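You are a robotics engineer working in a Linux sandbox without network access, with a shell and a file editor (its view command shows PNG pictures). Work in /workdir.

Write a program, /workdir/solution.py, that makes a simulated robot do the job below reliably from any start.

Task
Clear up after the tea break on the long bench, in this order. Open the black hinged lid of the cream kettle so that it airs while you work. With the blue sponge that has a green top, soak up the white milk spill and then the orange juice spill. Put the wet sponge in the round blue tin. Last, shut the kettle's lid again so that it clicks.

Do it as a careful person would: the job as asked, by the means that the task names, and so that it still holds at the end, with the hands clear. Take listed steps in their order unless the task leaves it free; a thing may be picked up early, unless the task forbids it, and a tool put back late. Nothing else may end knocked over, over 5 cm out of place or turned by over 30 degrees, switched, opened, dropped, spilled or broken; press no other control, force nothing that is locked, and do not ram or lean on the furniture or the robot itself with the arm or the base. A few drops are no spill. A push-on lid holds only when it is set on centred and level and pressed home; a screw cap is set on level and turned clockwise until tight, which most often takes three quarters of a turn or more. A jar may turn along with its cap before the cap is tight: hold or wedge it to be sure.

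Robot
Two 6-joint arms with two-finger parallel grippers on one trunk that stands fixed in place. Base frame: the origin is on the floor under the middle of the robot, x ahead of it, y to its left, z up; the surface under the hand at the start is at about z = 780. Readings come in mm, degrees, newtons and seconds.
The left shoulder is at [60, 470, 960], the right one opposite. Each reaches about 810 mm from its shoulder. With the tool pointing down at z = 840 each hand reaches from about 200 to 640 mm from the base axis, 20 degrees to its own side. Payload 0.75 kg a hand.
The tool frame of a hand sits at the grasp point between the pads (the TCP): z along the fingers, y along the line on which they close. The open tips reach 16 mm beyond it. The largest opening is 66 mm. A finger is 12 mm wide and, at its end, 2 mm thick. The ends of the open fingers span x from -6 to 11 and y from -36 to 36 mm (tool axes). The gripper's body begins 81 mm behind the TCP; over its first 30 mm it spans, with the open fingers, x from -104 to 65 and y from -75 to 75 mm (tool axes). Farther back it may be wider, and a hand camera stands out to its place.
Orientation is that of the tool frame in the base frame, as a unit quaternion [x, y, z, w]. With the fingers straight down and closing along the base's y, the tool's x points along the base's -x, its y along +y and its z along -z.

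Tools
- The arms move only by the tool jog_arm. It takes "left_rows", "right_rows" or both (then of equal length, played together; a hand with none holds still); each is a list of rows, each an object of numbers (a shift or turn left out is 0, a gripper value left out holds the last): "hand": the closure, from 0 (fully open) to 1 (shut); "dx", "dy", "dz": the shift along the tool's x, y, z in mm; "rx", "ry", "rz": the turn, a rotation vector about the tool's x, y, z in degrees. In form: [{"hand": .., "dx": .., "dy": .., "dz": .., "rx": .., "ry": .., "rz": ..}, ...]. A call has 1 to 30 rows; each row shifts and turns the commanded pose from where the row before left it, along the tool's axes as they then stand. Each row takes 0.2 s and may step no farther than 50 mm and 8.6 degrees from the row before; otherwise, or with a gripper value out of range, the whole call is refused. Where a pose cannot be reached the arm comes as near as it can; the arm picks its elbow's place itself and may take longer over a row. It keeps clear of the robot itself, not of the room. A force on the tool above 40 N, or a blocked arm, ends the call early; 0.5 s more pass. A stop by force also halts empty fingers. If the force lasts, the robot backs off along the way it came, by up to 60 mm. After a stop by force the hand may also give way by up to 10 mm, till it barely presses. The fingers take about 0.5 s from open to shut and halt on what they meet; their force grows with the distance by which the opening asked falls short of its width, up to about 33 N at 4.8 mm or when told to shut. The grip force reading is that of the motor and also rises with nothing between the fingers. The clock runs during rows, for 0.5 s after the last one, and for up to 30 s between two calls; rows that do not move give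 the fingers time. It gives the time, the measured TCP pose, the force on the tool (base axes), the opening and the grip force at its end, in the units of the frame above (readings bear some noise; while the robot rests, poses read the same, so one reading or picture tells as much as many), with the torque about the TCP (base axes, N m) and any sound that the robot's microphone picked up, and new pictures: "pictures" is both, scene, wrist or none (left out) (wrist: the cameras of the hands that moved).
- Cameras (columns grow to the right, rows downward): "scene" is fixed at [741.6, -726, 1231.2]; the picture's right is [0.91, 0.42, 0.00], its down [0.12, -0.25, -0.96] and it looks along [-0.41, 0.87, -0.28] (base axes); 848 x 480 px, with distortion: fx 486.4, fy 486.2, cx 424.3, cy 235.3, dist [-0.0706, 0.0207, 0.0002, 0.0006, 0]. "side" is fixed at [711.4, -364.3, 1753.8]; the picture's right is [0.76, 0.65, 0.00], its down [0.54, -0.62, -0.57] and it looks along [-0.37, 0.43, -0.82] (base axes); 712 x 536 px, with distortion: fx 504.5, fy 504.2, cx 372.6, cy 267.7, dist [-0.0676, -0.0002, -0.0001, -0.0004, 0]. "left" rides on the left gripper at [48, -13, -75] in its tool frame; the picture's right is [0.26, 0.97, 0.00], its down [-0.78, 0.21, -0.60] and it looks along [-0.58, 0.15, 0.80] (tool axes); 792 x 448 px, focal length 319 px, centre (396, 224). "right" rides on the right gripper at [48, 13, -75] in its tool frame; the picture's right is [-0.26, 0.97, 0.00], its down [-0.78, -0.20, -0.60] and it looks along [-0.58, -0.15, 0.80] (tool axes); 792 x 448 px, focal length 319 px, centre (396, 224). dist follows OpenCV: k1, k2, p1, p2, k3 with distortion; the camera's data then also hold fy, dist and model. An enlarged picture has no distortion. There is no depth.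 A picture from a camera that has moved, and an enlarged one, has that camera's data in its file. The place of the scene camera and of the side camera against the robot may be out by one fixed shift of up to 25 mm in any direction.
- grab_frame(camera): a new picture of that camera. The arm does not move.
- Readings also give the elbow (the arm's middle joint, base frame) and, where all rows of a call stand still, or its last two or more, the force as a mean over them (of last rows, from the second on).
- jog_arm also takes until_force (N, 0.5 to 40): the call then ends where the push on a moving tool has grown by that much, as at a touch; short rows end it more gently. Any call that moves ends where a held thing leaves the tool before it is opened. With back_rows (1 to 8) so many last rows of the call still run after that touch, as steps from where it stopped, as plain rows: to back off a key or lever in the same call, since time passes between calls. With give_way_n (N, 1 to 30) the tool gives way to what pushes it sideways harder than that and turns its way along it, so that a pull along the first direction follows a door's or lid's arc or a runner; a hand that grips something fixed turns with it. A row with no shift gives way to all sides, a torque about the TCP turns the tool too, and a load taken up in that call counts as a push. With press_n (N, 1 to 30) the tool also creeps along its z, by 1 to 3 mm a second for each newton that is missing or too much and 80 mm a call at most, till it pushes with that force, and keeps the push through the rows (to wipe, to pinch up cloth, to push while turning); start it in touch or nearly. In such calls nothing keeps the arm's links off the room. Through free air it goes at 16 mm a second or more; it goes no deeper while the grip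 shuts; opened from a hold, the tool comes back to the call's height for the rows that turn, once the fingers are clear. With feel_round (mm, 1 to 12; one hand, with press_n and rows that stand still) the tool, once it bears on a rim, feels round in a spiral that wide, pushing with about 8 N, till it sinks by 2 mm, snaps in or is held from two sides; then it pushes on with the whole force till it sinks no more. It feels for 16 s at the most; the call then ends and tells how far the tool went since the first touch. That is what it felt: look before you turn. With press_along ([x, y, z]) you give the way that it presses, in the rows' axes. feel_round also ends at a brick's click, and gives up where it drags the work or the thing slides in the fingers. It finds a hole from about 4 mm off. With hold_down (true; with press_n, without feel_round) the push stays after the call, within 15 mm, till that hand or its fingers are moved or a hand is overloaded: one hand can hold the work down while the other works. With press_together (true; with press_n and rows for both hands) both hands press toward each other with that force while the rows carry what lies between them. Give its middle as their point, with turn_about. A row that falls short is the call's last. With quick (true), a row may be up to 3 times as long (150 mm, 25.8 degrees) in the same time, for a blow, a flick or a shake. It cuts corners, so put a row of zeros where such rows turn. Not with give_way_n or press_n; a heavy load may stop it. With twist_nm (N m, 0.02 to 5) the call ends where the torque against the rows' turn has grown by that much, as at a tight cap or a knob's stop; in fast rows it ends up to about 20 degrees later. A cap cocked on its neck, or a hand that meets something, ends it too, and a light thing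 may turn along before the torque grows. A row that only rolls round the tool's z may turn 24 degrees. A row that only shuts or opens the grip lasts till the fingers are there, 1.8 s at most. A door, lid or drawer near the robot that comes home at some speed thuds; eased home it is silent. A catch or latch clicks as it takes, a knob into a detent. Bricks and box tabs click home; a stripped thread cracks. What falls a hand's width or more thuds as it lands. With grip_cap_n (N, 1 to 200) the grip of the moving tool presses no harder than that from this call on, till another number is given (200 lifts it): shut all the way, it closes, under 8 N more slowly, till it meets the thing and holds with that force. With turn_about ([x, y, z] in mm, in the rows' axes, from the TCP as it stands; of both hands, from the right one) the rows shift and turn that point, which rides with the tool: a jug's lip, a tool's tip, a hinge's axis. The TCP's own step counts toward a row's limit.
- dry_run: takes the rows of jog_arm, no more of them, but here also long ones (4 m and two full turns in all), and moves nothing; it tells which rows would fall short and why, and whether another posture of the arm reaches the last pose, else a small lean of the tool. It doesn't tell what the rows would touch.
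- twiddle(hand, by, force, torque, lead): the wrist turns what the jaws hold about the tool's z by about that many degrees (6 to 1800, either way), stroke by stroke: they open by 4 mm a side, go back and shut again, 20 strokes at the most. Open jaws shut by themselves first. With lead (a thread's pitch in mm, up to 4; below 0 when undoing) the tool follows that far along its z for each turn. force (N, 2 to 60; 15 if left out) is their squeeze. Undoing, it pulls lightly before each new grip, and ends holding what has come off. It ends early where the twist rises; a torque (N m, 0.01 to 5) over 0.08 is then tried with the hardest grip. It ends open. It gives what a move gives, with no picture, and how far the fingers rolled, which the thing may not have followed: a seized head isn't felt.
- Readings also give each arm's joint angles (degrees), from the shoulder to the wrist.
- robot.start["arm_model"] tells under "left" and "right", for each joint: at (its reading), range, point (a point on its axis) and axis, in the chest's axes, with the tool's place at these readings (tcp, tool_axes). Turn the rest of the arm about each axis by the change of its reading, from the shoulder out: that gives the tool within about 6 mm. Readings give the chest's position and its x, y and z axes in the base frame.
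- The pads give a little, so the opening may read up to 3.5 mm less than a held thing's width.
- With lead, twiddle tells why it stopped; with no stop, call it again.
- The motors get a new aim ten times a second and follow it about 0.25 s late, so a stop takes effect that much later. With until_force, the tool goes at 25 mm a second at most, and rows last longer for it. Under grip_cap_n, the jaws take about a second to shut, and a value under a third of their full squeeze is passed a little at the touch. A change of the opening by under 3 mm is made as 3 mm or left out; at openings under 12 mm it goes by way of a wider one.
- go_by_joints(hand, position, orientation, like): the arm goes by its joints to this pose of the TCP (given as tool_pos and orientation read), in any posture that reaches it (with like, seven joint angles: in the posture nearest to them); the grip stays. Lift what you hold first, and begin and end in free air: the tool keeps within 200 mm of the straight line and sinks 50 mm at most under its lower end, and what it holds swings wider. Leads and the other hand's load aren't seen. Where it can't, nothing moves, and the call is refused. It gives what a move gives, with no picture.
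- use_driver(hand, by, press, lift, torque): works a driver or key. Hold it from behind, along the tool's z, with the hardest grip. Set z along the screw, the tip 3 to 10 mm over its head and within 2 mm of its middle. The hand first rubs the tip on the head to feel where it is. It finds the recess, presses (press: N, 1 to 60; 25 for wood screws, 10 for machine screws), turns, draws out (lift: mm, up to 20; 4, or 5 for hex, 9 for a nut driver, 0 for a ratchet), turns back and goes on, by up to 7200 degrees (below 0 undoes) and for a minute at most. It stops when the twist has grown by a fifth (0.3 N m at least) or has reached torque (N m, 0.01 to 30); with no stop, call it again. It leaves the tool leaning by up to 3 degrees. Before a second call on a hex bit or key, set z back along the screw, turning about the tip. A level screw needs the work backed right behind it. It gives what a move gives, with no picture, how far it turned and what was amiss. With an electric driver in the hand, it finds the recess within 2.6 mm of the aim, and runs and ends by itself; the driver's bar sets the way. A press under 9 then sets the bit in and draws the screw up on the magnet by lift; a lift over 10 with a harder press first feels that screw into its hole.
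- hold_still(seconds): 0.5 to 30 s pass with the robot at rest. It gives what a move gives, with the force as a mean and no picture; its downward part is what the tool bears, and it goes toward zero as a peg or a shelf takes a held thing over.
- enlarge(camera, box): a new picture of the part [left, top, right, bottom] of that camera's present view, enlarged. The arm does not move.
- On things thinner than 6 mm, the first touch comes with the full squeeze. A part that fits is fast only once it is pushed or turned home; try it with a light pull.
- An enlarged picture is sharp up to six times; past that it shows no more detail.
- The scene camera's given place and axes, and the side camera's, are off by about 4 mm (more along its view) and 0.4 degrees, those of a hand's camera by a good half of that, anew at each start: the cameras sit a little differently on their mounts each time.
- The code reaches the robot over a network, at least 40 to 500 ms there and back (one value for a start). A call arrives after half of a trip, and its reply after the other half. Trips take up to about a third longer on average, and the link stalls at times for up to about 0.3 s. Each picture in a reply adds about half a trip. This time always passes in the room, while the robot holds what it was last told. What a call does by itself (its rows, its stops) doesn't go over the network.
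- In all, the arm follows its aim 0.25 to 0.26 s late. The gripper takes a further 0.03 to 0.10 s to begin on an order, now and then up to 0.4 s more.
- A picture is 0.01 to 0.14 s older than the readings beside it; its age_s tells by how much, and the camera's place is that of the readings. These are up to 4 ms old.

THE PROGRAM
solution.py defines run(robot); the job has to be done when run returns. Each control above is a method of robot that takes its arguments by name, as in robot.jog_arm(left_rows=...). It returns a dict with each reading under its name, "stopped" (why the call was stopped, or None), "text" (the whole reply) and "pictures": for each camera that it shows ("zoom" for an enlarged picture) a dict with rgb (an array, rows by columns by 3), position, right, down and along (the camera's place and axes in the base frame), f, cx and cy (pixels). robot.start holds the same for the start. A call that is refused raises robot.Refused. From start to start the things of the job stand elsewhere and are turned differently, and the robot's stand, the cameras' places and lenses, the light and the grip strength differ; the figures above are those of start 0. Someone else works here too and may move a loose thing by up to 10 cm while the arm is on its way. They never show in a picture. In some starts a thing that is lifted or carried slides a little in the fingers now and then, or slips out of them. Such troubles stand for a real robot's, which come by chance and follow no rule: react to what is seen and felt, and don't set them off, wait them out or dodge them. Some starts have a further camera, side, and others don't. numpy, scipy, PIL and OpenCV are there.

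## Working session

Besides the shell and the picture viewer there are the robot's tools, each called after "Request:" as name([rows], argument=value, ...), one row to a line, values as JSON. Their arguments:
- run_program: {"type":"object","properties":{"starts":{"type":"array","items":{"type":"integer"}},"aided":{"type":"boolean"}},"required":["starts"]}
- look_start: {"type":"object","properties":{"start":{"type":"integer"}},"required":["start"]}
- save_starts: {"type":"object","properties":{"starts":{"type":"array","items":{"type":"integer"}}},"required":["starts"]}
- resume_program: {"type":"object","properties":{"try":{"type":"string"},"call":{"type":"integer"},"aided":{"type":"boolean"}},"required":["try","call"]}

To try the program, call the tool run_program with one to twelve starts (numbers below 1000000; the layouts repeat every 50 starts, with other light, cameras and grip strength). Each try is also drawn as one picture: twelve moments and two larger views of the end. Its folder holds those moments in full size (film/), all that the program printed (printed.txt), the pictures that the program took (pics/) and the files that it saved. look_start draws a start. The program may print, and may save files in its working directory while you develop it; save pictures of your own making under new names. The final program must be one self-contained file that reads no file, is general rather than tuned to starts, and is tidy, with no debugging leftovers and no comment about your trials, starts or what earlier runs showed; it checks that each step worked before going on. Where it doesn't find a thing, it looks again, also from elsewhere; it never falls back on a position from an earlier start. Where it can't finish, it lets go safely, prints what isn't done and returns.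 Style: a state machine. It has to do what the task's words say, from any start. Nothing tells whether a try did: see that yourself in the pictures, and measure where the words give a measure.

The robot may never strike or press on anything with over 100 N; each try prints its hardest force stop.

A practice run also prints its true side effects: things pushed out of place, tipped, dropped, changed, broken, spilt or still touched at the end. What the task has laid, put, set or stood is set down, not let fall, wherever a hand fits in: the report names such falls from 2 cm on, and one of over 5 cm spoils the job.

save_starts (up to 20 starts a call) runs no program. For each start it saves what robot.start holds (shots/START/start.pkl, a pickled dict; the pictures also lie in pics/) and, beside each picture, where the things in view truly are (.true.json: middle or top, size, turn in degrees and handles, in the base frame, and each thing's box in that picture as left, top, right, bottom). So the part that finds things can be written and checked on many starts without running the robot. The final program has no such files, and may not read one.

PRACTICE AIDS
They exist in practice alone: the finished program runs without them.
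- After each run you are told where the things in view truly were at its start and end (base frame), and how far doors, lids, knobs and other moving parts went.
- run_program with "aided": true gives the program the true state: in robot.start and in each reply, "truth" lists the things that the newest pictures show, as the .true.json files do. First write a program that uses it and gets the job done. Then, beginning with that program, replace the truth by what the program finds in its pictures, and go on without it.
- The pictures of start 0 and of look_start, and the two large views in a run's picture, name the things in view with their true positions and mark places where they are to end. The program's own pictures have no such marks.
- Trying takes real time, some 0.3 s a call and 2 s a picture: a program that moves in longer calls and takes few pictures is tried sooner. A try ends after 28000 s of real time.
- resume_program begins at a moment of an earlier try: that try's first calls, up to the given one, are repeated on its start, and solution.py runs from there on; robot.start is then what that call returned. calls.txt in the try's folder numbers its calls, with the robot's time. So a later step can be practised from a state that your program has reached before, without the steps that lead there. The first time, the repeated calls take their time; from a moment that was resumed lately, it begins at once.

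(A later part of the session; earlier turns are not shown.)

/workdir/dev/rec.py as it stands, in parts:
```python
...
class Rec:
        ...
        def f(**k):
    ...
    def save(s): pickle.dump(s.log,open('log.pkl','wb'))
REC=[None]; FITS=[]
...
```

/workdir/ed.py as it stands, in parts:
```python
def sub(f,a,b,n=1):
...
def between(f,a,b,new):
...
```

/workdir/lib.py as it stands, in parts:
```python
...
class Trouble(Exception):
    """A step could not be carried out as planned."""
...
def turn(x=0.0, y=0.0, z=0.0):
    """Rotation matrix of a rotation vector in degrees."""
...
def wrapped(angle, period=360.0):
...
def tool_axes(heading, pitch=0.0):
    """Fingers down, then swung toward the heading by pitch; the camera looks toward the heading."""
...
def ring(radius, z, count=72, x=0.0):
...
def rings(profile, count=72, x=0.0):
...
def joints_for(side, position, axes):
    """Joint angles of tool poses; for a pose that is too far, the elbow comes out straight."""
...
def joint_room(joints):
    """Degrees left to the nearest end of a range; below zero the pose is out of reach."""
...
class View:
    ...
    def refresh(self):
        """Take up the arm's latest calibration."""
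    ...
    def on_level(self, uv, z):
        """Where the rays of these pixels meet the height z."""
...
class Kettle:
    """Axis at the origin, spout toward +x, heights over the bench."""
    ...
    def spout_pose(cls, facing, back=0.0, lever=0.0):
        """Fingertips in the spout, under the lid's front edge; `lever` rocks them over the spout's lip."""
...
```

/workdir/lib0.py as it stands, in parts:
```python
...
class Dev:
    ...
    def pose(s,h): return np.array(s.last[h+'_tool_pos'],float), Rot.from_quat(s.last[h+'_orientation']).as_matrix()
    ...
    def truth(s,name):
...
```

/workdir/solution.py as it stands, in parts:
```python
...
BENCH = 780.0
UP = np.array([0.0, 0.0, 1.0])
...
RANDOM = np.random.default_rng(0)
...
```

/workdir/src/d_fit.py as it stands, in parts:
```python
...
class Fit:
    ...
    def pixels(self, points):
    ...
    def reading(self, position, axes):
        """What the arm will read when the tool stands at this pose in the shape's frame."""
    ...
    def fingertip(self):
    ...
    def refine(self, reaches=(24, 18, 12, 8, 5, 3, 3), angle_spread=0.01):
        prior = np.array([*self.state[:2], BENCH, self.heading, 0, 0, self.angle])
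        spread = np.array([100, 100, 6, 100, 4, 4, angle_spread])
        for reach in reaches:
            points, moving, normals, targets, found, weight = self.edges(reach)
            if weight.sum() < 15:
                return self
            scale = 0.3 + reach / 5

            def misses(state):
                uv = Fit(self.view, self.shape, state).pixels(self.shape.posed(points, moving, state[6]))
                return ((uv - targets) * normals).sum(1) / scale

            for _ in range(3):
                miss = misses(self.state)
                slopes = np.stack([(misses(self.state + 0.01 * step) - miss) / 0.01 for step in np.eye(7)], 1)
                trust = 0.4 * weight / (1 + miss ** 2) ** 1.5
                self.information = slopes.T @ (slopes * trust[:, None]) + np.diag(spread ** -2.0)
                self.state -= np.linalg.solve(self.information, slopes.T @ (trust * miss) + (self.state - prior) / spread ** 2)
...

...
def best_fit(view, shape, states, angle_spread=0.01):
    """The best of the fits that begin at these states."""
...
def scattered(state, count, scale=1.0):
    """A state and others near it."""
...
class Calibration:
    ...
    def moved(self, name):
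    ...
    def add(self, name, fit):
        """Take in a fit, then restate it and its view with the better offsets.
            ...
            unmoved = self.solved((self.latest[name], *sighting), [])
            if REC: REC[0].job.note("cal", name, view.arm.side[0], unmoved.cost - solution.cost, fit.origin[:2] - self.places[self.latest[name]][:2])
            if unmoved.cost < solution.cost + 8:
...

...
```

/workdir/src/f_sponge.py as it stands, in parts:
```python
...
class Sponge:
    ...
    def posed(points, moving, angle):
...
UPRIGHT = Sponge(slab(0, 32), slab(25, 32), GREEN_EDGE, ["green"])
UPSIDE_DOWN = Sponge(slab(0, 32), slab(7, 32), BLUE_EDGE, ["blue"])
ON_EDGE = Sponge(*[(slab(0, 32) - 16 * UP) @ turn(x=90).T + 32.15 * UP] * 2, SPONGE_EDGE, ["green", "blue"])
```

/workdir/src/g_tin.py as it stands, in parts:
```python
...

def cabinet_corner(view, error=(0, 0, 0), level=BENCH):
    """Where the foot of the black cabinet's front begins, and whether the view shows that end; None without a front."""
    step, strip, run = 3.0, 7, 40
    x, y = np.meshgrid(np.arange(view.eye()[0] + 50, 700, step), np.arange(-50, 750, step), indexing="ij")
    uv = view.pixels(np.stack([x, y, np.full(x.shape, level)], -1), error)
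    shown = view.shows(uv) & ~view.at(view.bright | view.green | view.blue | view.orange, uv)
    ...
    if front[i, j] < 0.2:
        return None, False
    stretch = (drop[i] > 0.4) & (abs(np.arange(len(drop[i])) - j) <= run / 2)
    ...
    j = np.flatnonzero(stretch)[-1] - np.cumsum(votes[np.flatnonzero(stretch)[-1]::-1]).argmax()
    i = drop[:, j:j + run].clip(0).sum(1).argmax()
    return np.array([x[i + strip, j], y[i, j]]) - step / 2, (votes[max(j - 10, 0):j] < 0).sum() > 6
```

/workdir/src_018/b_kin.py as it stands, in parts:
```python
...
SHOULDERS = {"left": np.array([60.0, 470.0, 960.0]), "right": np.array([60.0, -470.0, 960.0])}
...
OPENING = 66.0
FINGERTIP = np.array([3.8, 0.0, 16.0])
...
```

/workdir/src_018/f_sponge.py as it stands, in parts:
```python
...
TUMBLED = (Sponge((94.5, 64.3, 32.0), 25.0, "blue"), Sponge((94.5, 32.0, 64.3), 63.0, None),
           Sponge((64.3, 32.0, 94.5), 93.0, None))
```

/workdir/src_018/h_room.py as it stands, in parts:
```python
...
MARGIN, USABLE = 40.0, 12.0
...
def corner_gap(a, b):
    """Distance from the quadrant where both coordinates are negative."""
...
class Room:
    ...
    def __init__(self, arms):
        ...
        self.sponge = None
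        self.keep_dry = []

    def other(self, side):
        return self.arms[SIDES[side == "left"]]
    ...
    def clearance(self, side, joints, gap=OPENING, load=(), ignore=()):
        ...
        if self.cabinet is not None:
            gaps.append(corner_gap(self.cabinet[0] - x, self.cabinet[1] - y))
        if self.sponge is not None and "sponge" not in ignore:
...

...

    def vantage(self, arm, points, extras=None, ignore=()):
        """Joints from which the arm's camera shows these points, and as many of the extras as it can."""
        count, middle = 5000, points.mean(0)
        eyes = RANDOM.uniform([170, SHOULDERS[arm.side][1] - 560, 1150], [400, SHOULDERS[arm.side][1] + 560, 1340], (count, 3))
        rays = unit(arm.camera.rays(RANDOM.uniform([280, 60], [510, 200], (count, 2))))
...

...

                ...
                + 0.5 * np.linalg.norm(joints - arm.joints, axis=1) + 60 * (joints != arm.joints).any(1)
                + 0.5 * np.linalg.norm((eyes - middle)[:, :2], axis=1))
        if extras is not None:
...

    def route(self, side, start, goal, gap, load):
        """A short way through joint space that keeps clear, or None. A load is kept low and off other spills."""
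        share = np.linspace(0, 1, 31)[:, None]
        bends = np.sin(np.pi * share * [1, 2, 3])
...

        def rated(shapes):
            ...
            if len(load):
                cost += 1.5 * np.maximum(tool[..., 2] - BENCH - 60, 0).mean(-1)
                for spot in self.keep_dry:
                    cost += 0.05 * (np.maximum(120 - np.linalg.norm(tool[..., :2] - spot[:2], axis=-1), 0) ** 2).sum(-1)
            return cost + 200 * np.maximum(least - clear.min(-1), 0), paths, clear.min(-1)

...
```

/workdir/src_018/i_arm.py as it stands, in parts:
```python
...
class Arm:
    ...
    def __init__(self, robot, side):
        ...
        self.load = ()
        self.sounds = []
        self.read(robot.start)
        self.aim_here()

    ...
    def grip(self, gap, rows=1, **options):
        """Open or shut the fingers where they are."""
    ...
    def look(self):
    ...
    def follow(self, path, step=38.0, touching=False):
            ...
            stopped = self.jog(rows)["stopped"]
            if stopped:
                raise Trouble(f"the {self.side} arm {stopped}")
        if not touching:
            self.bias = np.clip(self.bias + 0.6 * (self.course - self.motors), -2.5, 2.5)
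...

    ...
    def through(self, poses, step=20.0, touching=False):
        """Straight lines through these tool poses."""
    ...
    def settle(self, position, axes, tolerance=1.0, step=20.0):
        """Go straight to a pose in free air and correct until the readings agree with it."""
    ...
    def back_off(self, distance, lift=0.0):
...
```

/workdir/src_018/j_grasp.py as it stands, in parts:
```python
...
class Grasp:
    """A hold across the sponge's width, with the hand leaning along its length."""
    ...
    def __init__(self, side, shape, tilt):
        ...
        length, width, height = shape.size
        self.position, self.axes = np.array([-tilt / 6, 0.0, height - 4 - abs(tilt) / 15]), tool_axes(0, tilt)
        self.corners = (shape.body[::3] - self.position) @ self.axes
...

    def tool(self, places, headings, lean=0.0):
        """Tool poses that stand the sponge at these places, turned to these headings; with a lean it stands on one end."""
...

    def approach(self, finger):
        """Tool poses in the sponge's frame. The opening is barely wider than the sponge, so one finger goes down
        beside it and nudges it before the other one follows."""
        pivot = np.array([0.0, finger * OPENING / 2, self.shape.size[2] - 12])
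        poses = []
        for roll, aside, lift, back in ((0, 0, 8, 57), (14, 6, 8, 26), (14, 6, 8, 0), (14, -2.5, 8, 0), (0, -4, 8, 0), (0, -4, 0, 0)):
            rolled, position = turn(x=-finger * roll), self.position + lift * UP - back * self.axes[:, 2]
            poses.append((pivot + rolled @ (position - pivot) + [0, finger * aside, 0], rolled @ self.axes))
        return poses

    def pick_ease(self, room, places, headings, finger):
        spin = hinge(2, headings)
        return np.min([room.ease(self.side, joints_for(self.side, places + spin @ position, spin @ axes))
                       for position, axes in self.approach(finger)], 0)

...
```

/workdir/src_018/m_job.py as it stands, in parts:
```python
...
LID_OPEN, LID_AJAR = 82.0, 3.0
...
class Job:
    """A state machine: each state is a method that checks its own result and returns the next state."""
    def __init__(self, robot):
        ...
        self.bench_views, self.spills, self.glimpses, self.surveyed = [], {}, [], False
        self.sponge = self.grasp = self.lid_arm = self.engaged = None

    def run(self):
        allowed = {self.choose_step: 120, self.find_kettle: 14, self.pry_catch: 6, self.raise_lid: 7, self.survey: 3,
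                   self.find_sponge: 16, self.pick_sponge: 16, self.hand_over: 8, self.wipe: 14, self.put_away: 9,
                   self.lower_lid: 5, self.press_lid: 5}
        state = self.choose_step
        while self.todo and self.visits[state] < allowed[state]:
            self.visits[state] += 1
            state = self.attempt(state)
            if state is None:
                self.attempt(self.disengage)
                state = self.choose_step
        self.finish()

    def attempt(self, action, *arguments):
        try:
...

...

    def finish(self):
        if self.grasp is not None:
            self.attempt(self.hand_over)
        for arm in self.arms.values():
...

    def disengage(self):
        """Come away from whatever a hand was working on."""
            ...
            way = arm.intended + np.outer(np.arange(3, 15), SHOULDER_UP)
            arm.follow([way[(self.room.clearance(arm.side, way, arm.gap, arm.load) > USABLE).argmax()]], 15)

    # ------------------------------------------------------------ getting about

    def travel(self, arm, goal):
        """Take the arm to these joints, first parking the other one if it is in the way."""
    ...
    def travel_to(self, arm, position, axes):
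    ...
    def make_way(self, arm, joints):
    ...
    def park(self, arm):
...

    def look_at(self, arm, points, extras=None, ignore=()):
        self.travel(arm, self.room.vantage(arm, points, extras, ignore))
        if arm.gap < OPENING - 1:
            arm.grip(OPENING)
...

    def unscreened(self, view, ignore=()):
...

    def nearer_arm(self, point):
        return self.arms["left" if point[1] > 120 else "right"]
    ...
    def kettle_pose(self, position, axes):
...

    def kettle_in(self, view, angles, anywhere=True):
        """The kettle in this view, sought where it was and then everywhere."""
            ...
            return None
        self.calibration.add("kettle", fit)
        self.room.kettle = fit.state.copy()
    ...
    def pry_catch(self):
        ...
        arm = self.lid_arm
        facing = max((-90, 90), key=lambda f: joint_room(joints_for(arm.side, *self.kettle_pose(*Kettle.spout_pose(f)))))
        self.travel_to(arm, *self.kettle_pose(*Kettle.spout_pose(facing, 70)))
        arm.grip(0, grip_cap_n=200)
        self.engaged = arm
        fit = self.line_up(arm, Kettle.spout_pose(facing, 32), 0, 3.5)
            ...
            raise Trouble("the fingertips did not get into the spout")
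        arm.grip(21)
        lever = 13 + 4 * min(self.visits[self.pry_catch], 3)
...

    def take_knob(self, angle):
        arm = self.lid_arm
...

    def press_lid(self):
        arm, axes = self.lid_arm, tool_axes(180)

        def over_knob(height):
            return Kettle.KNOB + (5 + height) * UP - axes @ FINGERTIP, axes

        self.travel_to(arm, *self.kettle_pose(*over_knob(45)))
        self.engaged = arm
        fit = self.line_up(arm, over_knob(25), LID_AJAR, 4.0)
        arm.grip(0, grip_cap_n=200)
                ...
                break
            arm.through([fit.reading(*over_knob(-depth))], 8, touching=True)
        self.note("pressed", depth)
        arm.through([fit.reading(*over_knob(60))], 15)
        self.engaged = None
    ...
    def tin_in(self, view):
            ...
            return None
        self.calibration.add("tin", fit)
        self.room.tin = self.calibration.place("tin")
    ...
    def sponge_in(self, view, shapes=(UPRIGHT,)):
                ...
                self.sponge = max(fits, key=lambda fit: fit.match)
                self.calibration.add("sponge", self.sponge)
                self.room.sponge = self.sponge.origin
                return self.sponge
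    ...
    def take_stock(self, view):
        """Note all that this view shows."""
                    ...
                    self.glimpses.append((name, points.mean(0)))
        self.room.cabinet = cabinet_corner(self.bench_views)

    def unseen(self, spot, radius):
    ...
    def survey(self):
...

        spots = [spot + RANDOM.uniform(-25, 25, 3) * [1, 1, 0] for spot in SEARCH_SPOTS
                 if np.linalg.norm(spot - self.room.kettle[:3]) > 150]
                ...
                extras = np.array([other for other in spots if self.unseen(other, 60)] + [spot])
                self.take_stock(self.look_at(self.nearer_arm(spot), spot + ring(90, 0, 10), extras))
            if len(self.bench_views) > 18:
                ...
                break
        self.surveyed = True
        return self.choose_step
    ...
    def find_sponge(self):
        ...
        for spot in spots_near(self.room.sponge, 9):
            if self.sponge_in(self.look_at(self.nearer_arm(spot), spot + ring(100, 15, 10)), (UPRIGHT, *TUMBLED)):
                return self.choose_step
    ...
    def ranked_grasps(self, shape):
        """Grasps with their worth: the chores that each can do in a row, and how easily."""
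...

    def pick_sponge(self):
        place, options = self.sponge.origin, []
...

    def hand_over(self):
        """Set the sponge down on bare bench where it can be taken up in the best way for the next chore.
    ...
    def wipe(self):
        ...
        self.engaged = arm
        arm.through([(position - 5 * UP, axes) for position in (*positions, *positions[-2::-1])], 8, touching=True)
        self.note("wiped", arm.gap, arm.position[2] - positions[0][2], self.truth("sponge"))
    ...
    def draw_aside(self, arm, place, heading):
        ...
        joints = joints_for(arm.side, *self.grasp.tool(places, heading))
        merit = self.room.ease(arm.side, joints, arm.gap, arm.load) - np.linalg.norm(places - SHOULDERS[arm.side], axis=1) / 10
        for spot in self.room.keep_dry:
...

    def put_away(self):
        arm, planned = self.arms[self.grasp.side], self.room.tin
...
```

```bash
cd /workdir && sed -n '/^def run/,$p' runs/026_start14/solution.py | tail -30; echo; sed -n '/^def run/,$p' runs/024_start14/solution.py | tail -30; cat runs/018_start14/notes.txt | head -20; cat runs/018_start36/notes.txt | head -60
```

```text
    self.note('stock',view.arm.side[0],{k:f(v.mean(0)) for k,v in self.spills.items()},'T',f(self.room.tin),'S',f(self.room.sponge),'C',f(self.room.cabinet))
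Job.take_stock=_take_stock
_sh=short
def short(*a): return _sh(*a).replace('array(','').replace('])',']').replace("'",'').replace('  ',' ')
def _held(self):
    if 'sponge' not in REC[0].T: return ''
    a=self.arms[self.grasp.side]; return (self.truth('sponge')-a.position)@a.axes-self.grasp.middle
Job.held=_held
def run(robot):
    r=Rec(robot); a=Arm(r,'right')
    ims=[]
    def show(tag):
        o=r.jog_arm(right_rows=[{'dx':0}],pictures='both'); a.read(o); T=r.T
        print(tag,a.position,a.gap,o['right_gripper_force'],T['kettle lid']['now'],T['kettle']['centre'])
        ims.append(o['pictures']['right']['rgb'][100:400,130:660])
        for cam in ('scene','side'):
            p=r.grab_frame(camera=cam)['pictures'][cam]; q=a.position+a.axes@FINGERTIP-p['position']; u=p['cx']+p['f']*(q@p['right'])/(q@p['along']); v=p['cy']+p['f']*(q@p['down'])/(q@p['along'])
            s=1 if cam=='scene' else .6
            ims.append(r.enlarge(camera=cam,box=[int(u-70*s),int(v-40*s),int(u+70*s),int(v+40*s)])['pictures']['zoom']['rgb'])
    def say(tag):
        a.jog([{'dx':0}],pictures='wrist'); T=r.T; print(tag,a.position,a.gap,T['kettle lid']['now'],T['kettle']['centre'],T['kettle']['yaw'],r.log[-1][2].get('heard') or '',r.log[-1][2]['right_force'])
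    S=turn(z=93.6); tip,R=a.position+a.axes@FINGERTIP,a.axes; e=np.array([42.,0,199]); K=tip-S@e
    def pose(l,out=0):
        return K+S@Kettle.posed(e+[out,0,0],True,l)[0]-R@FINGERTIP,R
    a.through([pose(l) for l in range(0,45,5)],10,touching=True); say(40)
    a.through([pose(l) for l in range(45,86,5)],10,touching=True); say(85)
    for o in (8,16,24,40):
        a.through([pose(85,o)],8,touching=True); say(o)
    return
    cv2.imwrite('m.png',np.vstack([np.hstack([cv2.resize((255*(i[...,::-1]/255)**.6).astype(np.uint8),(600,340)) for i in ims[k:k+3]]) for k in range(0,9,3)]))

    _ts(self,view); K=self.room.kettle[:2]; f=lambda p: None if p is None else (p[:2]-K).round().astype(int)
    self.note('stock',view.arm.side[0],{k:f(v.mean(0)) for k,v in self.spills.items()},'T',f(self.room.tin),'S',f(self.room.sponge),'C',f(self.room.cabinet))
Job.take_stock=_take_stock
_sh=short
def short(*a): return _sh(*a).replace('array(','').replace('])',']').replace("'",'').replace('  ',' ')
def _held(self):
    if 'sponge' not in REC[0].T: return ''
    a=self.arms[self.grasp.side]; return (self.truth('sponge')-a.position)@a.axes-self.grasp.middle
Job.held=_held
def run(robot):
    r=Rec(robot); a=Arm(r,'right')
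    ims=[]
    def show(tag):
        o=r.jog_arm(right_rows=[{'dx':0}],pictures='both'); a.read(o); T=r.T
        print(tag,a.position,a.gap,o['right_gripper_force'],T['kettle lid']['now'],T['kettle']['centre'])
        ims.append(o['pictures']['right']['rgb'][100:400,130:660])
        for cam in ('scene','side'):
            p=r.grab_frame(camera=cam)['pictures'][cam]; q=a.position+a.axes@FINGERTIP-p['position']; u=p['cx']+p['f']*(q@p['right'])/(q@p['along']); v=p['cy']+p['f']*(q@p['down'])/(q@p['along'])
            s=1 if cam=='scene' else .6
            ims.append(r.enlarge(camera=cam,box=[int(u-70*s),int(v-40*s),int(u+70*s),int(v+40*s)])['pictures']['zoom']['rgb'])
    def say(tag):
        T=r.T; print(tag,a.position,a.gap,T['kettle lid']['now'],T['kettle']['centre'],r.log[-1][2].get('heard') or '',r.log[-1][2]['right_force'])
    K=np.array([388.2,-393.3,779.7]); S=turn(z=93.6)
    pose=lambda *x:(K+S@Kettle.spout_pose(*x)[0],S@Kettle.spout_pose(*x)[1])
    f=max((-90,90),key=lambda f:-np.linalg.norm(turn_vector(pose(f,-2)[1].T@a.axes)))
    d=a.position-pose(f,-2)[0]; E=a.axes@pose(f,-2)[1].T; print(f,d,turn_vector(E))
    for l in (3,6,9,12,15,17):
        p,R=pose(f,-2,l); a.through([(p+d-[0,0,2],E@R)],8,touching=True); a.jog([{'dx':0}],pictures='wrist'); say(l)
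        if l in (9,12,17): show(l)
    cv2.imwrite('m.png',np.vstack([np.hstack([cv2.resize((255*(i[...,::-1]/255)**.6).astype(np.uint8),(600,340)) for i in ims[k:k+3]]) for k in range(0,9,3)]))
[12] 22s tip [43.1 -0.2 185.7] | lid -0.00 [0 0 0] 0
[14] 31s levered | lid 11.20 [0 -1 0] 1
[19] 42s TROUBLE raise_lid the kettle is not where it was [294 160 796] | lid 58.90 [-37 38 5] -70
[30] 72s tinfit [628.6 -217.7 782.2 -9  0.9 1.5] 0.84 86 | lid 81.80 [-26 44 0] -68
[30] 72s stock r {milk: [-6, 200], juice: [98, 351]} T [253 148] S None C [93 501] 
[32] 76s tinfit [628.2 -213.8 777.6 4.2 0.4 1.5] 0.81 66 
[32] 76s stock r {milk: [-5, 206], juice: [98, 351]} T [253 148] S [-76 550] C [93 519] 
[34] 86s tinfit [627.3 -223.9 772.6 40.6 1.7 -0.9] 0.77 152 
[34] 86s stock l {milk: [-8, 207], juice: [94, 353]} T [252 149] S [-97 545] C [93 519] 
[34] 86s pick left 0 166.25 1 40.00 
[37] 94s sponge [300.4 164.5 781.2 167.5 1.4 -1 ] 0.68 136 [294 160 796] 
[40] 98s sponge [294.5 162.4 777.1 166.4 -2 1.9] 0.61 176 [294 160 796] 
[42] 101s sponge [294.3 162 776.3 166.4 -2.5 1.6] 0.61 151 [294 160 796] 
[44] 110s gripped 26.40 [7.3 4.6 -23.8] 
[45] 111s lifted 26.40 [7.2 3.8 -22.8] 
[46] 113s over [346.7 105.9 780 ] 60 20 
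[49] 127s low [338 86 831] 
[50] 129s opened [346 99 813] 
[51] 131s drawn off [346 99 813] 
[66] 165s pick right 30 67.60 -1 40.00 
[7] 15s tip [43.5 0.8 186.1] | lid -0.00 [0 0 0] 0
[9] 24s levered | lid 10.60 [-1 0 0] 1
[18] 45s knob 23.00 | lid 2.90 [-1 0 0] 1
[20] 47s trial 0.71 0.57 | lid 17.90 [-1 0 0] 1
[21] 52s swung | lid 81.00 [0 -2 0] 3
[27] 63s tinfit [533 -78.8 783 22 -0.4 0.8] 0.87 140 | lid 82.00 [0 -2 0] 3
[27] 63s stock r {milk: [-6, 237], juice: [99, 388]} T [209 180] S [77 474] C [94 640] 
[29] 71s tinfit [557 -61.6 780.3 -6.6 0 1.8] 0.61 20 
[29] 71s stock l {milk: [-5, 237], juice: [102, 388]} T [209 180] S [72 499] C None 
[29] 71s pick left 0 96.13 -1 40.00 
[30] 78s TROUBLE pick_sponge the left arm stopped in row 19 (left hand): the arm was blocked (hand on something outside); the commanded pose is now the measured one [389 244 796] 
[32] 81s pick left 0 95.57 -1 40.00 
[33] 86s TROUBLE pick_sponge the left arm stopped in row 8 (left hand): the force on the tool passed its limit at 52 N (the readings are from after the stop); the commanded pose is now the measured one [389 244 796] 
[35] 89s pick left 0 96.09 -1 40.00 
[36] 92s TROUBLE pick_sponge the left arm stopped in row 5 (left hand): the force on the tool passed its limit at 59 N (the readings are from after the stop); the commanded pose is now the measured one [389 244 796] 
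[39] 97s pick left 0 95.57 -1 40.00 
[42] 104s sponge [386.5 239.4 777.1 95.6 0.4 0 ] 0.85 180 [389 244 796] 
[43] 106s TROUBLE pick_sponge the left arm stopped in row 4 (left hand): the force on the tool passed its limit at 46 N (the readings are from after the stop); the commanded pose is now the measured one [389 244 796] 
[48] 114s pick left 0 95.32 -1 40.00 
[51] 120s sponge [383.2 237.4 779.8 95.3 -1.5 1.2] 0.90 119 [389 244 796] 
[52] 123s TROUBLE pick_sponge the left arm stopped in row 4 (left hand): the force on the tool passed its limit at 43 N (the readings are from after the stop); the commanded pose is now the measured one [389 244 796] 
[57] 130s pick left 0 95.76 -1 40.00 
[58] 134s TROUBLE pick_sponge the left arm stopped in row 9 (left hand): the force on the tool passed its limit at 55 N (the readings are from after the stop); the commanded pose is now the measured one [389 244 796] 
[59] 136s TROUBLE find_sponge the left arm stopped in row 4 (left hand): the force on the tool passed its limit at 40 N (the readings are from after the stop); the commanded pose is now the measured one [389 244 796] 
[61] 139s pick left 0 95.39 -1 40.00 
[64] 147s sponge [383.1 237.9 779.7 95.4 -1.3 0.8] 0.90 119 [389 244 796] 
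[65] 150s TROUBLE pick_sponge the left arm stopped in row 4 (left hand): the force on the tool passed its limit at 48 N (the readings are from after the stop); the commanded pose is now the measured one [389 244 796] 
[70] 157s pick left 0 95.60 -1 40.00 
[73] 165s sponge [383.4 237.9 780.1 95.5 -1.3 0.5] 0.90 138 [389 244 796] 
[74] 168s TROUBLE pick_sponge the left arm stopped in row 4 (left hand): the force on the tool passed its limit at 46 N (the readings are from after the stop); the commanded pose is now the measured one [389 244 796] 
[79] 174s pick left 0 -84.43 -1 40.00 
[80] 181s TROUBLE pick_sponge the left arm stopped in row 19 (left hand): the force on the tool passed its limit at 62 N (the readings are from after the stop); the commanded pose is now the measured one [389 244 796] 
[82] 185s pick left 0 95.22 -1 40.00 
[83] 191s TROUBLE pick_sponge the left arm stopped in row 9 (left hand): the force on the tool passed its limit at 50 N (the readings are from after the stop); the commanded pose is now the measured one [389 244 796] 
[85] 194s pick left 0 95.84 -1 40.00 
[86] 200s TROUBLE pick_sponge the left arm stopped in row 9 (left hand): the force on the tool passed its limit at 60 N (the readings are from after the stop); the commanded pose is now the measured one [389 244 796] 
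[88] 203s pick left 0 94.92 -1 40.00 
[91] 212s sponge [381.5 239.5 780 95.5 -1 0.8] 0.88 145 [389 244 796] 
[92] 214s TROUBLE pick_sponge the left arm stopped in row 4 (left hand): the force on the tool passed its limit at 42 N (the readings are from after the stop); the commanded pose is now the measured one [389 244 796] 
[97] 221s pick left 0 95.41 -1 40.00 
[100] 228s sponge [382 241.6 779.5 95.4 0.1 0.3] 0.87 191 [389 244 796] 
[101] 231s TROUBLE pick_sponge the left arm stopped in row 4 (left hand): the force on the tool passed its limit at 45 N (the readings are from after the stop); the commanded pose is now the measured one [389 244 796] 
[106] 237s pick left 0 95.37 -1 40.00 
[109] 244s sponge [382.2 240.5 779.7 95.5 -0.6 0.1] 0.89 143 [389 244 796] 
[110] 247s TROUBLE pick_sponge the left arm stopped in row 4 (left hand): the force on the tool passed its limit at 54 N (the readings are from after the stop); the commanded pose is now the measured one [389 244 796] 
[115] 254s pick left 0 95.47 -1 40.00 
[118] 263s sponge [381.4 240.2 779.7 95.4 -1.2 0.3] 0.89 139 [389 244 796] 
[119] 266s TROUBLE pick_sponge the left arm stopped in row 4 (left hand): the force on the tool passed its limit at 53 N (the readings are from after the stop); the commanded pose is now the measured one [389 244 796] 
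[124] 273s pick left 0 95.36 -1 40.00 
[127] 282s sponge [381.1 242.2 779.8 95.5 0 0.3] 0.87 189 [389 244 796] 
[128] 286s TROUBLE pick_sponge the left arm stopped in row 4 (left hand): the force on the tool passed its limit at 46 N (the readings are from after the stop); the commanded pose is now the measured one [389 244 796] 
[132] 290s TROUBLE park the left arm stopped in row 3 (left hand): the force on the tool passed its limit at 40 N (the readings are from after the stop); the commanded pose is now the measured one [389 244 796] 
```

```bash
cd /workdir && cat > /tmp/e.py <<'EOF'
from ed import *
# ---- cabinet detector: only a corner that is in view counts
between('g_tin.py','def cabinet_corner','    step, strip','''def cabinet_corner(view):
    """The near end of the black cabinet's front, where the bench meets it; None unless the view shows that end."""
''')
sub('g_tin.py','np.full(x.shape, level)], -1), error)','np.full(x.shape, BENCH)], -1))')
sub('g_tin.py','return None, False','return None')
sub('g_tin.py','''    i = drop[:, j:j + run].clip(0).sum(1).argmax()
    return np.array([x[i + strip, j], y[i, j]]) - step / 2, (votes[max(j - 10, 0):j] < 0).sum() > 6''',
'''    if (votes[max(j - 10, 0):j] < 0).sum() < 7:
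        return None
    i = drop[:, j:j + run].clip(0).sum(1).argmax()
    return np.array([x[i + strip, j] - step / 2, y[i, j] - step / 2, BENCH])''')
# ---- room
sub('h_room.py','        self.keep_dry = []\n','        self.keep_dry = []\n        self.front = 0.0\n')
sub('h_room.py','            gaps.append(corner_gap(self.cabinet[0] - x, self.cabinet[1] - y))','            gaps.append(corner_gap(self.cabinet[0] - x, self.cabinet[1] - y) - 10 * self.arms[side].bumps)')
sub('h_room.py','def vantage(self, arm, points, extras=None, ignore=()):','def vantage(self, arm, points, extras=None, ignore=(), farthest=400):')
sub('h_room.py','''        eyes = RANDOM.uniform([170, SHOULDERS[arm.side][1] - 560, 1150], [400, SHOULDERS[arm.side][1] + 560, 1340], (count, 3))''',
'''        eyes = RANDOM.uniform([170, -560, 1150], [farthest, 560, 1340], (count, 3)) + SHOULDERS[arm.side] * [0, 1, 0]''')
sub('h_room.py','''                + 0.5 * np.linalg.norm((eyes - middle)[:, :2], axis=1))''','''                + 0.5 * np.linalg.norm((eyes - middle)[:, :2], axis=1) + 30 * np.maximum(eyes[:, 0] - farthest, 0))''')
between('h_room.py','    def route(','        share = np.linspace','''    def carrying_cost(self, places):
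        """A load is best kept low, over the bench and off the spills that are still to be wiped."""
        cost = 1.5 * np.maximum(places[..., 2] - BENCH - 60, 0) + 0.5 * np.maximum(self.front - places[..., 0], 0) ** 2
        for spot in self.keep_dry:
            cost += 1.5 * np.maximum(120 - np.linalg.norm((places - spot)[..., :2], axis=-1), 0) ** 2
        return cost

    def route(self, side, start, goal, gap, load):
        """A short way through joint space that keeps clear, or None."""
''')
between('h_room.py','                cost += 1.5 * np.maximum(tool','            return cost + 200','''                cost += self.carrying_cost(tool).mean(-1)
''')
# ---- arm
sub('i_arm.py','        self.sounds = []\n','        self.sounds, self.bumps = [], 0\n')
sub('i_arm.py','''            if stopped:
                raise''','''            if stopped:
                self.bumps += "force" in stopped or "blocked" in stopped
                raise''')
# ---- grasp
sub('j_grasp.py','np.array([-tilt / 6, 0.0, height - 4 - abs(tilt) / 15])','np.array([FINGERTIP[0] - tilt / 3.7, 0.0, 28 - abs(tilt) / 15])')
between('j_grasp.py','    def approach(','    def pick_ease','''    def approach(self, finger):
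        """Tool poses in the sponge's frame. Where the opening is barely wider than the sponge, one finger goes down
        beside it and pushes it along, so that the other one comes down clear of it."""
        pivot = np.array([0.0, finger * OPENING / 2, self.shape.size[2] - 12])
        steps = (0, 0, 8, 57), (14, 8, 8, 26), (14, 8, 8, 0), (14, -8, 8, 0), (0, -13, 8, 0), (0, -13, 0, 0)
        if self.shape is ON_EDGE:
            steps = (0, 0, 40, 57), (0, 0, 40, 26), (0, 0, 40, 0), (0, 0, 0, 0)
        poses = []
        for roll, aside, lift, back in steps:
            rolled, position = turn(x=-finger * roll), self.position + lift * UP - back * self.axes[:, 2]
            poses.append((pivot + rolled @ (position - pivot) + [0, finger * aside, 0], rolled @ self.axes))
        return poses

''')
sub('f_sponge.py','''SPONGE_EDGE, ["green", "blue"])
''','''SPONGE_EDGE, ["green", "blue"])
ANY_WAY_UP = UPRIGHT, UPSIDE_DOWN, ON_EDGE
''')
# ---- job
J='m_job.py'
sub(J,'''        self.sponge = self.grasp = self.lid_arm = self.engaged = None''','''        self.corner = self.sponge = self.grasp = self.lid_arm = self.engaged = None''')
between(J,'    def run(self):','    def attempt(','''    def run(self):
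        allowed = {self.choose_step: 120, self.recover: 30, self.find_kettle: 14, self.pry_catch: 6, self.raise_lid: 7,
                   self.survey: 3, self.find_sponge: 16, self.pick_sponge: 20, self.hand_over: 8, self.wipe: 14,
                   self.put_away: 9, self.lower_lid: 5, self.press_lid: 5}
        state = self.choose_step
        while self.todo and self.visits[state] < allowed[state] and max(arm.bumps for arm in self.arms.values()) < 5:
            self.visits[state] += 1
            state = self.attempt(state) or self.recover
        self.finish()

''')
sub(J,'''    def finish(self):
''','''    def finish(self):
        self.attempt(self.recover)
''')
sub(J,'    def disengage(self):','    def recover(self):')
sub(J,'''> USABLE).argmax()]], 15)
''','''> USABLE).argmax()]], 15)
        return self.choose_step
''')
between(J,'    def look_at(','        if arm.gap < OPENING - 1','''    def look_at(self, arm, points, **wishes):
        other = self.room.other(arm.side)
        if not other.load and np.linalg.norm(other.position - points.mean(0)) < 300:
            self.park(other)
        self.travel(arm, self.room.vantage(arm, points, **wishes))
''')
sub(J,'''    def nearer_arm(self, point):''','''    def sighted(self, name, fit):
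        """Calibrate the arms on a fit; the cabinet's corner moves with the view that showed it."""
        self.calibration.add(name, fit)
        if self.corner is not None:
            view, pixel = self.corner
            view.refresh()
            self.room.cabinet = view.on_level(pixel, BENCH)

    def nearer_arm(self, point):''')
sub(J,'self.calibration.add("kettle", fit)','self.sighted("kettle", fit)')
sub(J,'self.calibration.add("tin", fit)','self.sighted("tin", fit)')
between(J,'        arm.grip(21)','    def take_knob','''        arm.grip(16)
        for lever in range(3, 28, 3):
            arm.through([fit.reading(*Kettle.spout_pose(facing, -2, lever))], 8, touching=True)
            if arm.gap > 1.5 + 3 * min(self.visits[self.pry_catch], 4):
                break
        self.note("levered", lever, arm.gap)
        arm.grip(0, 2)
        arm.through([fit.reading(*Kettle.spout_pose(facing, 22, lever))], 12, touching=True)
        drawn = best_fit(arm.look(), Kettle, np.vstack([scattered([*fit.state[:6], angle], 8) for angle in (2, 10)]), 4.0)
        self.note("drawn", drawn.fingertip(), drawn.angle, drawn.match)
        hooked = drawn.fingertip()[0] < Kettle.LID_FRONT + 6
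        if hooked:
            self.unhook(drawn)
        else:
            arm.back_off(33)
        self.engaged = None
        return self.find_kettle if hooked else self.raise_lid

    def unhook(self, fit):
        """A fingertip that has caught in the lid's edge takes the lid up with it, and comes free once that stands upright."""
        tip = Kettle.posed(fit.fingertip(), True, -fit.angle)[0]
        axes = turn(z=-fit.heading) @ turn(*fit.error) @ fit.view.axes
        way = [Kettle.posed(tip, True, angle)[0] for angle in np.linspace(fit.angle, LID_OPEN + 3, 18)]
        self.lid_arm.through([fit.reading(point - axes @ FINGERTIP, axes) for point in (*way, way[-1] + 45 * UP)], 9, touching=True)
        self.room.kettle[6] = LID_OPEN

''')
between(J,'    def press_lid(self):','        self.engaged = arm','''    def press_lid(self):
        def over_knob(height, facing):
            axes = tool_axes(facing)
            return Kettle.KNOB + (5 + height) * UP - axes @ FINGERTIP, axes

        arm = self.lid_arm
        facing = self.best_facing((180, 135, 225, 90, 270), lambda facing: over_knob(25, facing))
        self.travel_to(arm, *self.kettle_pose(*over_knob(45, facing)))
''')
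sub(J,'over_knob(25), LID_AJAR','over_knob(25, facing), LID_AJAR')
sub(J,'over_knob(-depth)','over_knob(-depth, facing)')
sub(J,'over_knob(60)','over_knob(60, facing)')
sub(J,'''        facing = max((-90, 90), key=lambda f: joint_room(joints_for(arm.side, *self.kettle_pose(*Kettle.spout_pose(f)))))
''','''        facing = self.best_facing((-90, 90), Kettle.spout_pose, 90)
''')
sub(J,'''    def kettle_in(self''','''    def best_facing(self, facings, pose, enough=5):
        """The first of these facings for which the arm has room enough in this pose, else the one with the most."""
        return max(facings, key=lambda f: min(enough, joint_room(joints_for(self.lid_arm.side, *self.kettle_pose(*pose(f))))))

    def kettle_in(self''')
between(J,'                self.calibration.add("sponge", self.sponge)','                self.room.sponge = self.sponge.origin','''                if self.sponge.shape is UPRIGHT:
                    self.sighted("sponge", self.sponge)
''')
sub(J,'''        self.room.cabinet = cabinet_corner(self.bench_views)
''','''
    def see_cabinet(self, points, extras):
        """Look at these points from the bench's front; whether that shows the cabinet's corner."""
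        view = self.look_at(self.arms["left"], points, extras=extras, farthest=260)
        self.take_stock(view)
        corner = cabinet_corner(self.unscreened(view))
        self.note("corner", None if corner is None else (corner - self.room.kettle[:3]).round())
        if corner is not None and (self.corner is None or np.linalg.norm(corner - self.room.cabinet) < 90):
            self.corner, self.room.cabinet = (view, view.pixels(corner)), corner
''')
sub(J,'''; whether that shows the cabinet's corner.''',''', and note the cabinet's corner if that shows it.''')
sub(J,'''        spots = [spot + RANDOM''','''        for y in (270, 130, 410, 0):
            if self.corner is None:
                self.see_cabinet([470, y, BENCH] + ring(140, 0, 10), self.room.kettle[:3] + rings([(75, 0), (60, 200)], 4))
        spots = [spot + RANDOM''')
sub(J,'spot + ring(90, 0, 10), extras))','spot + ring(90, 0, 10), extras=extras))')
between(J,'        for _ in range(3):\n            corner =','        self.surveyed = True','''        if self.corner is not None:
            self.see_cabinet(self.room.cabinet + ring(70, 0, 10), self.sponge.origin + ring(70, 0, 8))
        self.room.front = min(points[:, 0].mean() for points in self.spills.values()) - 60
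''')
sub(J,'(UPRIGHT, *TUMBLED)','ANY_WAY_UP')
between(J,'    def pick_sponge(self):','    def hand_over','''    def plan_pick(self):
        """The best grasp, with the heading to take the sponge at, the finger that goes down first, and the ease of that."""
        options = []
        for (worth, grasp), flip, finger in product(self.ranked_grasps(self.sponge.shape), (0, 180), (-1, 1)):
            heading = self.sponge.heading + flip
            ease = grasp.pick_ease(self.room, self.sponge.origin[None], np.array([heading]), finger)[0]
            pushed_inward = finger * np.sin(np.radians(heading))
            options.append((worth + ease - 20 * max(USABLE - ease, 0) + 3 * pushed_inward, grasp, heading, finger, ease))
        return max(options, key=lambda option: option[0])[1:]

    def pick_sponge(self):
        grasp, heading, finger, ease = self.plan_pick()
        self.note("pick", grasp.side, grasp.tilt, heading, finger, ease)
        place, self.sponge = self.sponge.origin, None
        if ease < 0:
            raise Trouble("neither hand gets at the sponge")
        arm, poses, spin = self.arms[grasp.side], grasp.approach(finger), turn(z=heading)
        self.make_way(arm, joints_for(arm.side, *grasp.tool(place, heading)))
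        self.travel_to(arm, place + spin @ poses[0][0], spin @ poses[0][1])
        arm.grip(OPENING)
        fit = self.sponge_in(arm.look(), ANY_WAY_UP)
        if fit is None:
            raise Trouble("the sponge is not where it was")
        fit.state[3] = heading + wrapped(fit.heading - heading, 180)
        self.note("sponge", fit.state[:6], fit.match, fit.count, self.truth("sponge"))
        if (fit.shape is not grasp.shape or np.linalg.norm(fit.origin - place) > 25 or abs(fit.heading - heading) > 15
                or grasp.pick_ease(self.room, fit.origin[None], fit.state[3:4], finger)[0] < min(ease, USABLE) - 5):
            return self.choose_step
        self.sponge, self.engaged = None, arm
        for _ in range(3):
            arm.settle(*fit.reading(*poses[1]), 1.5)
            fit = best_fit(arm.look(), grasp.shape, scattered(fit.state, 20))
            self.note("sponge", fit.state[:6], fit.match, fit.count, self.truth("sponge"))
            miss = np.linalg.norm(fit.reading(*poses[1])[0] - arm.position)
            if fit.match < 0.5 or miss > 25:
                raise Trouble("the sponge is not where it was")
            if miss < 4:
                break
        self.calibration.moved("sponge")
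        arm.through([fit.reading(*pose) for pose in poses[2:]], 7, touching=True)
        arm.grip(0, 2, grip_cap_n=6)
        self.note("gripped", arm.gap, (self.truth("sponge") - arm.position) @ arm.axes - grasp.middle if REC[0].T else "")
        if arm.gap < 10:
            raise Trouble("the fingers missed the sponge")
        self.grasp = grasp if arm.gap > 36 else Grasp(grasp.side, ON_EDGE, grasp.tilt)
        arm.load, self.room.sponge = self.grasp.load, None
        arm.back_off(0, 30)
        self.engaged = None
        self.note("lifted", arm.gap, self.held())
        return self.choose_step

''')
sub(J,'''        arm.through([(position - 5 * UP, axes) for''','''        self.visits[name] += 1
        squash = 10 if self.visits[name] == 1 else 15
        arm.through([(position - squash * UP, axes) for''')
between(J,'        merit = self.room.ease(arm.side, joints, arm.gap, arm.load) -','    def put_away','''        merit = (self.room.ease(arm.side, joints, arm.gap, arm.load) - self.room.carrying_cost(places) / 20
                 - np.linalg.norm(places - SHOULDERS[arm.side], axis=1) / 10)
        self.travel(arm, joints[merit.argmax()])

''')
EOF
PYTHONPATH=. python /tmp/e.py && cat > dev/d2.py <<'EOF'
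Job.truth=lambda self,n: np.array(REC[0].T[n]['centre']) if n in REC[0].T else ''
_ts=Job.take_stock
def _take_stock(self,view):
    _ts(self,view); K=self.room.kettle[:2]; f=lambda p: None if p is None else (p[:2]-K).round().astype(int)
    self.note('stock',view.arm.side[0],{k:f(v.mean(0)) for k,v in self.spills.items()},'T',f(self.room.tin),'S',f(self.room.sponge),'C',f(self.room.cabinet))
Job.take_stock=_take_stock
_sh=short
def short(*a): return _sh(*a).replace('array(','').replace('])',']').replace("'",'').replace('  ',' ')
def _held(self):
    if 'sponge' not in REC[0].T: return ''
    a=self.arms[self.grasp.side]; return (self.truth('sponge')-a.position)@a.axes-self.grasp.middle
Job.held=_held
def run(robot):
    r=REC[0]=Rec(robot); r.job=Job(r)
    try: r.job.run()
    finally: r.save()
EOF
sed -i 's/            if REC: REC\[0\].job.note/            if globals().get("REC"): REC[0].job.note/' src/d_fit.py; ./mk.sh d2 && echo ok
```

```text
ok
```

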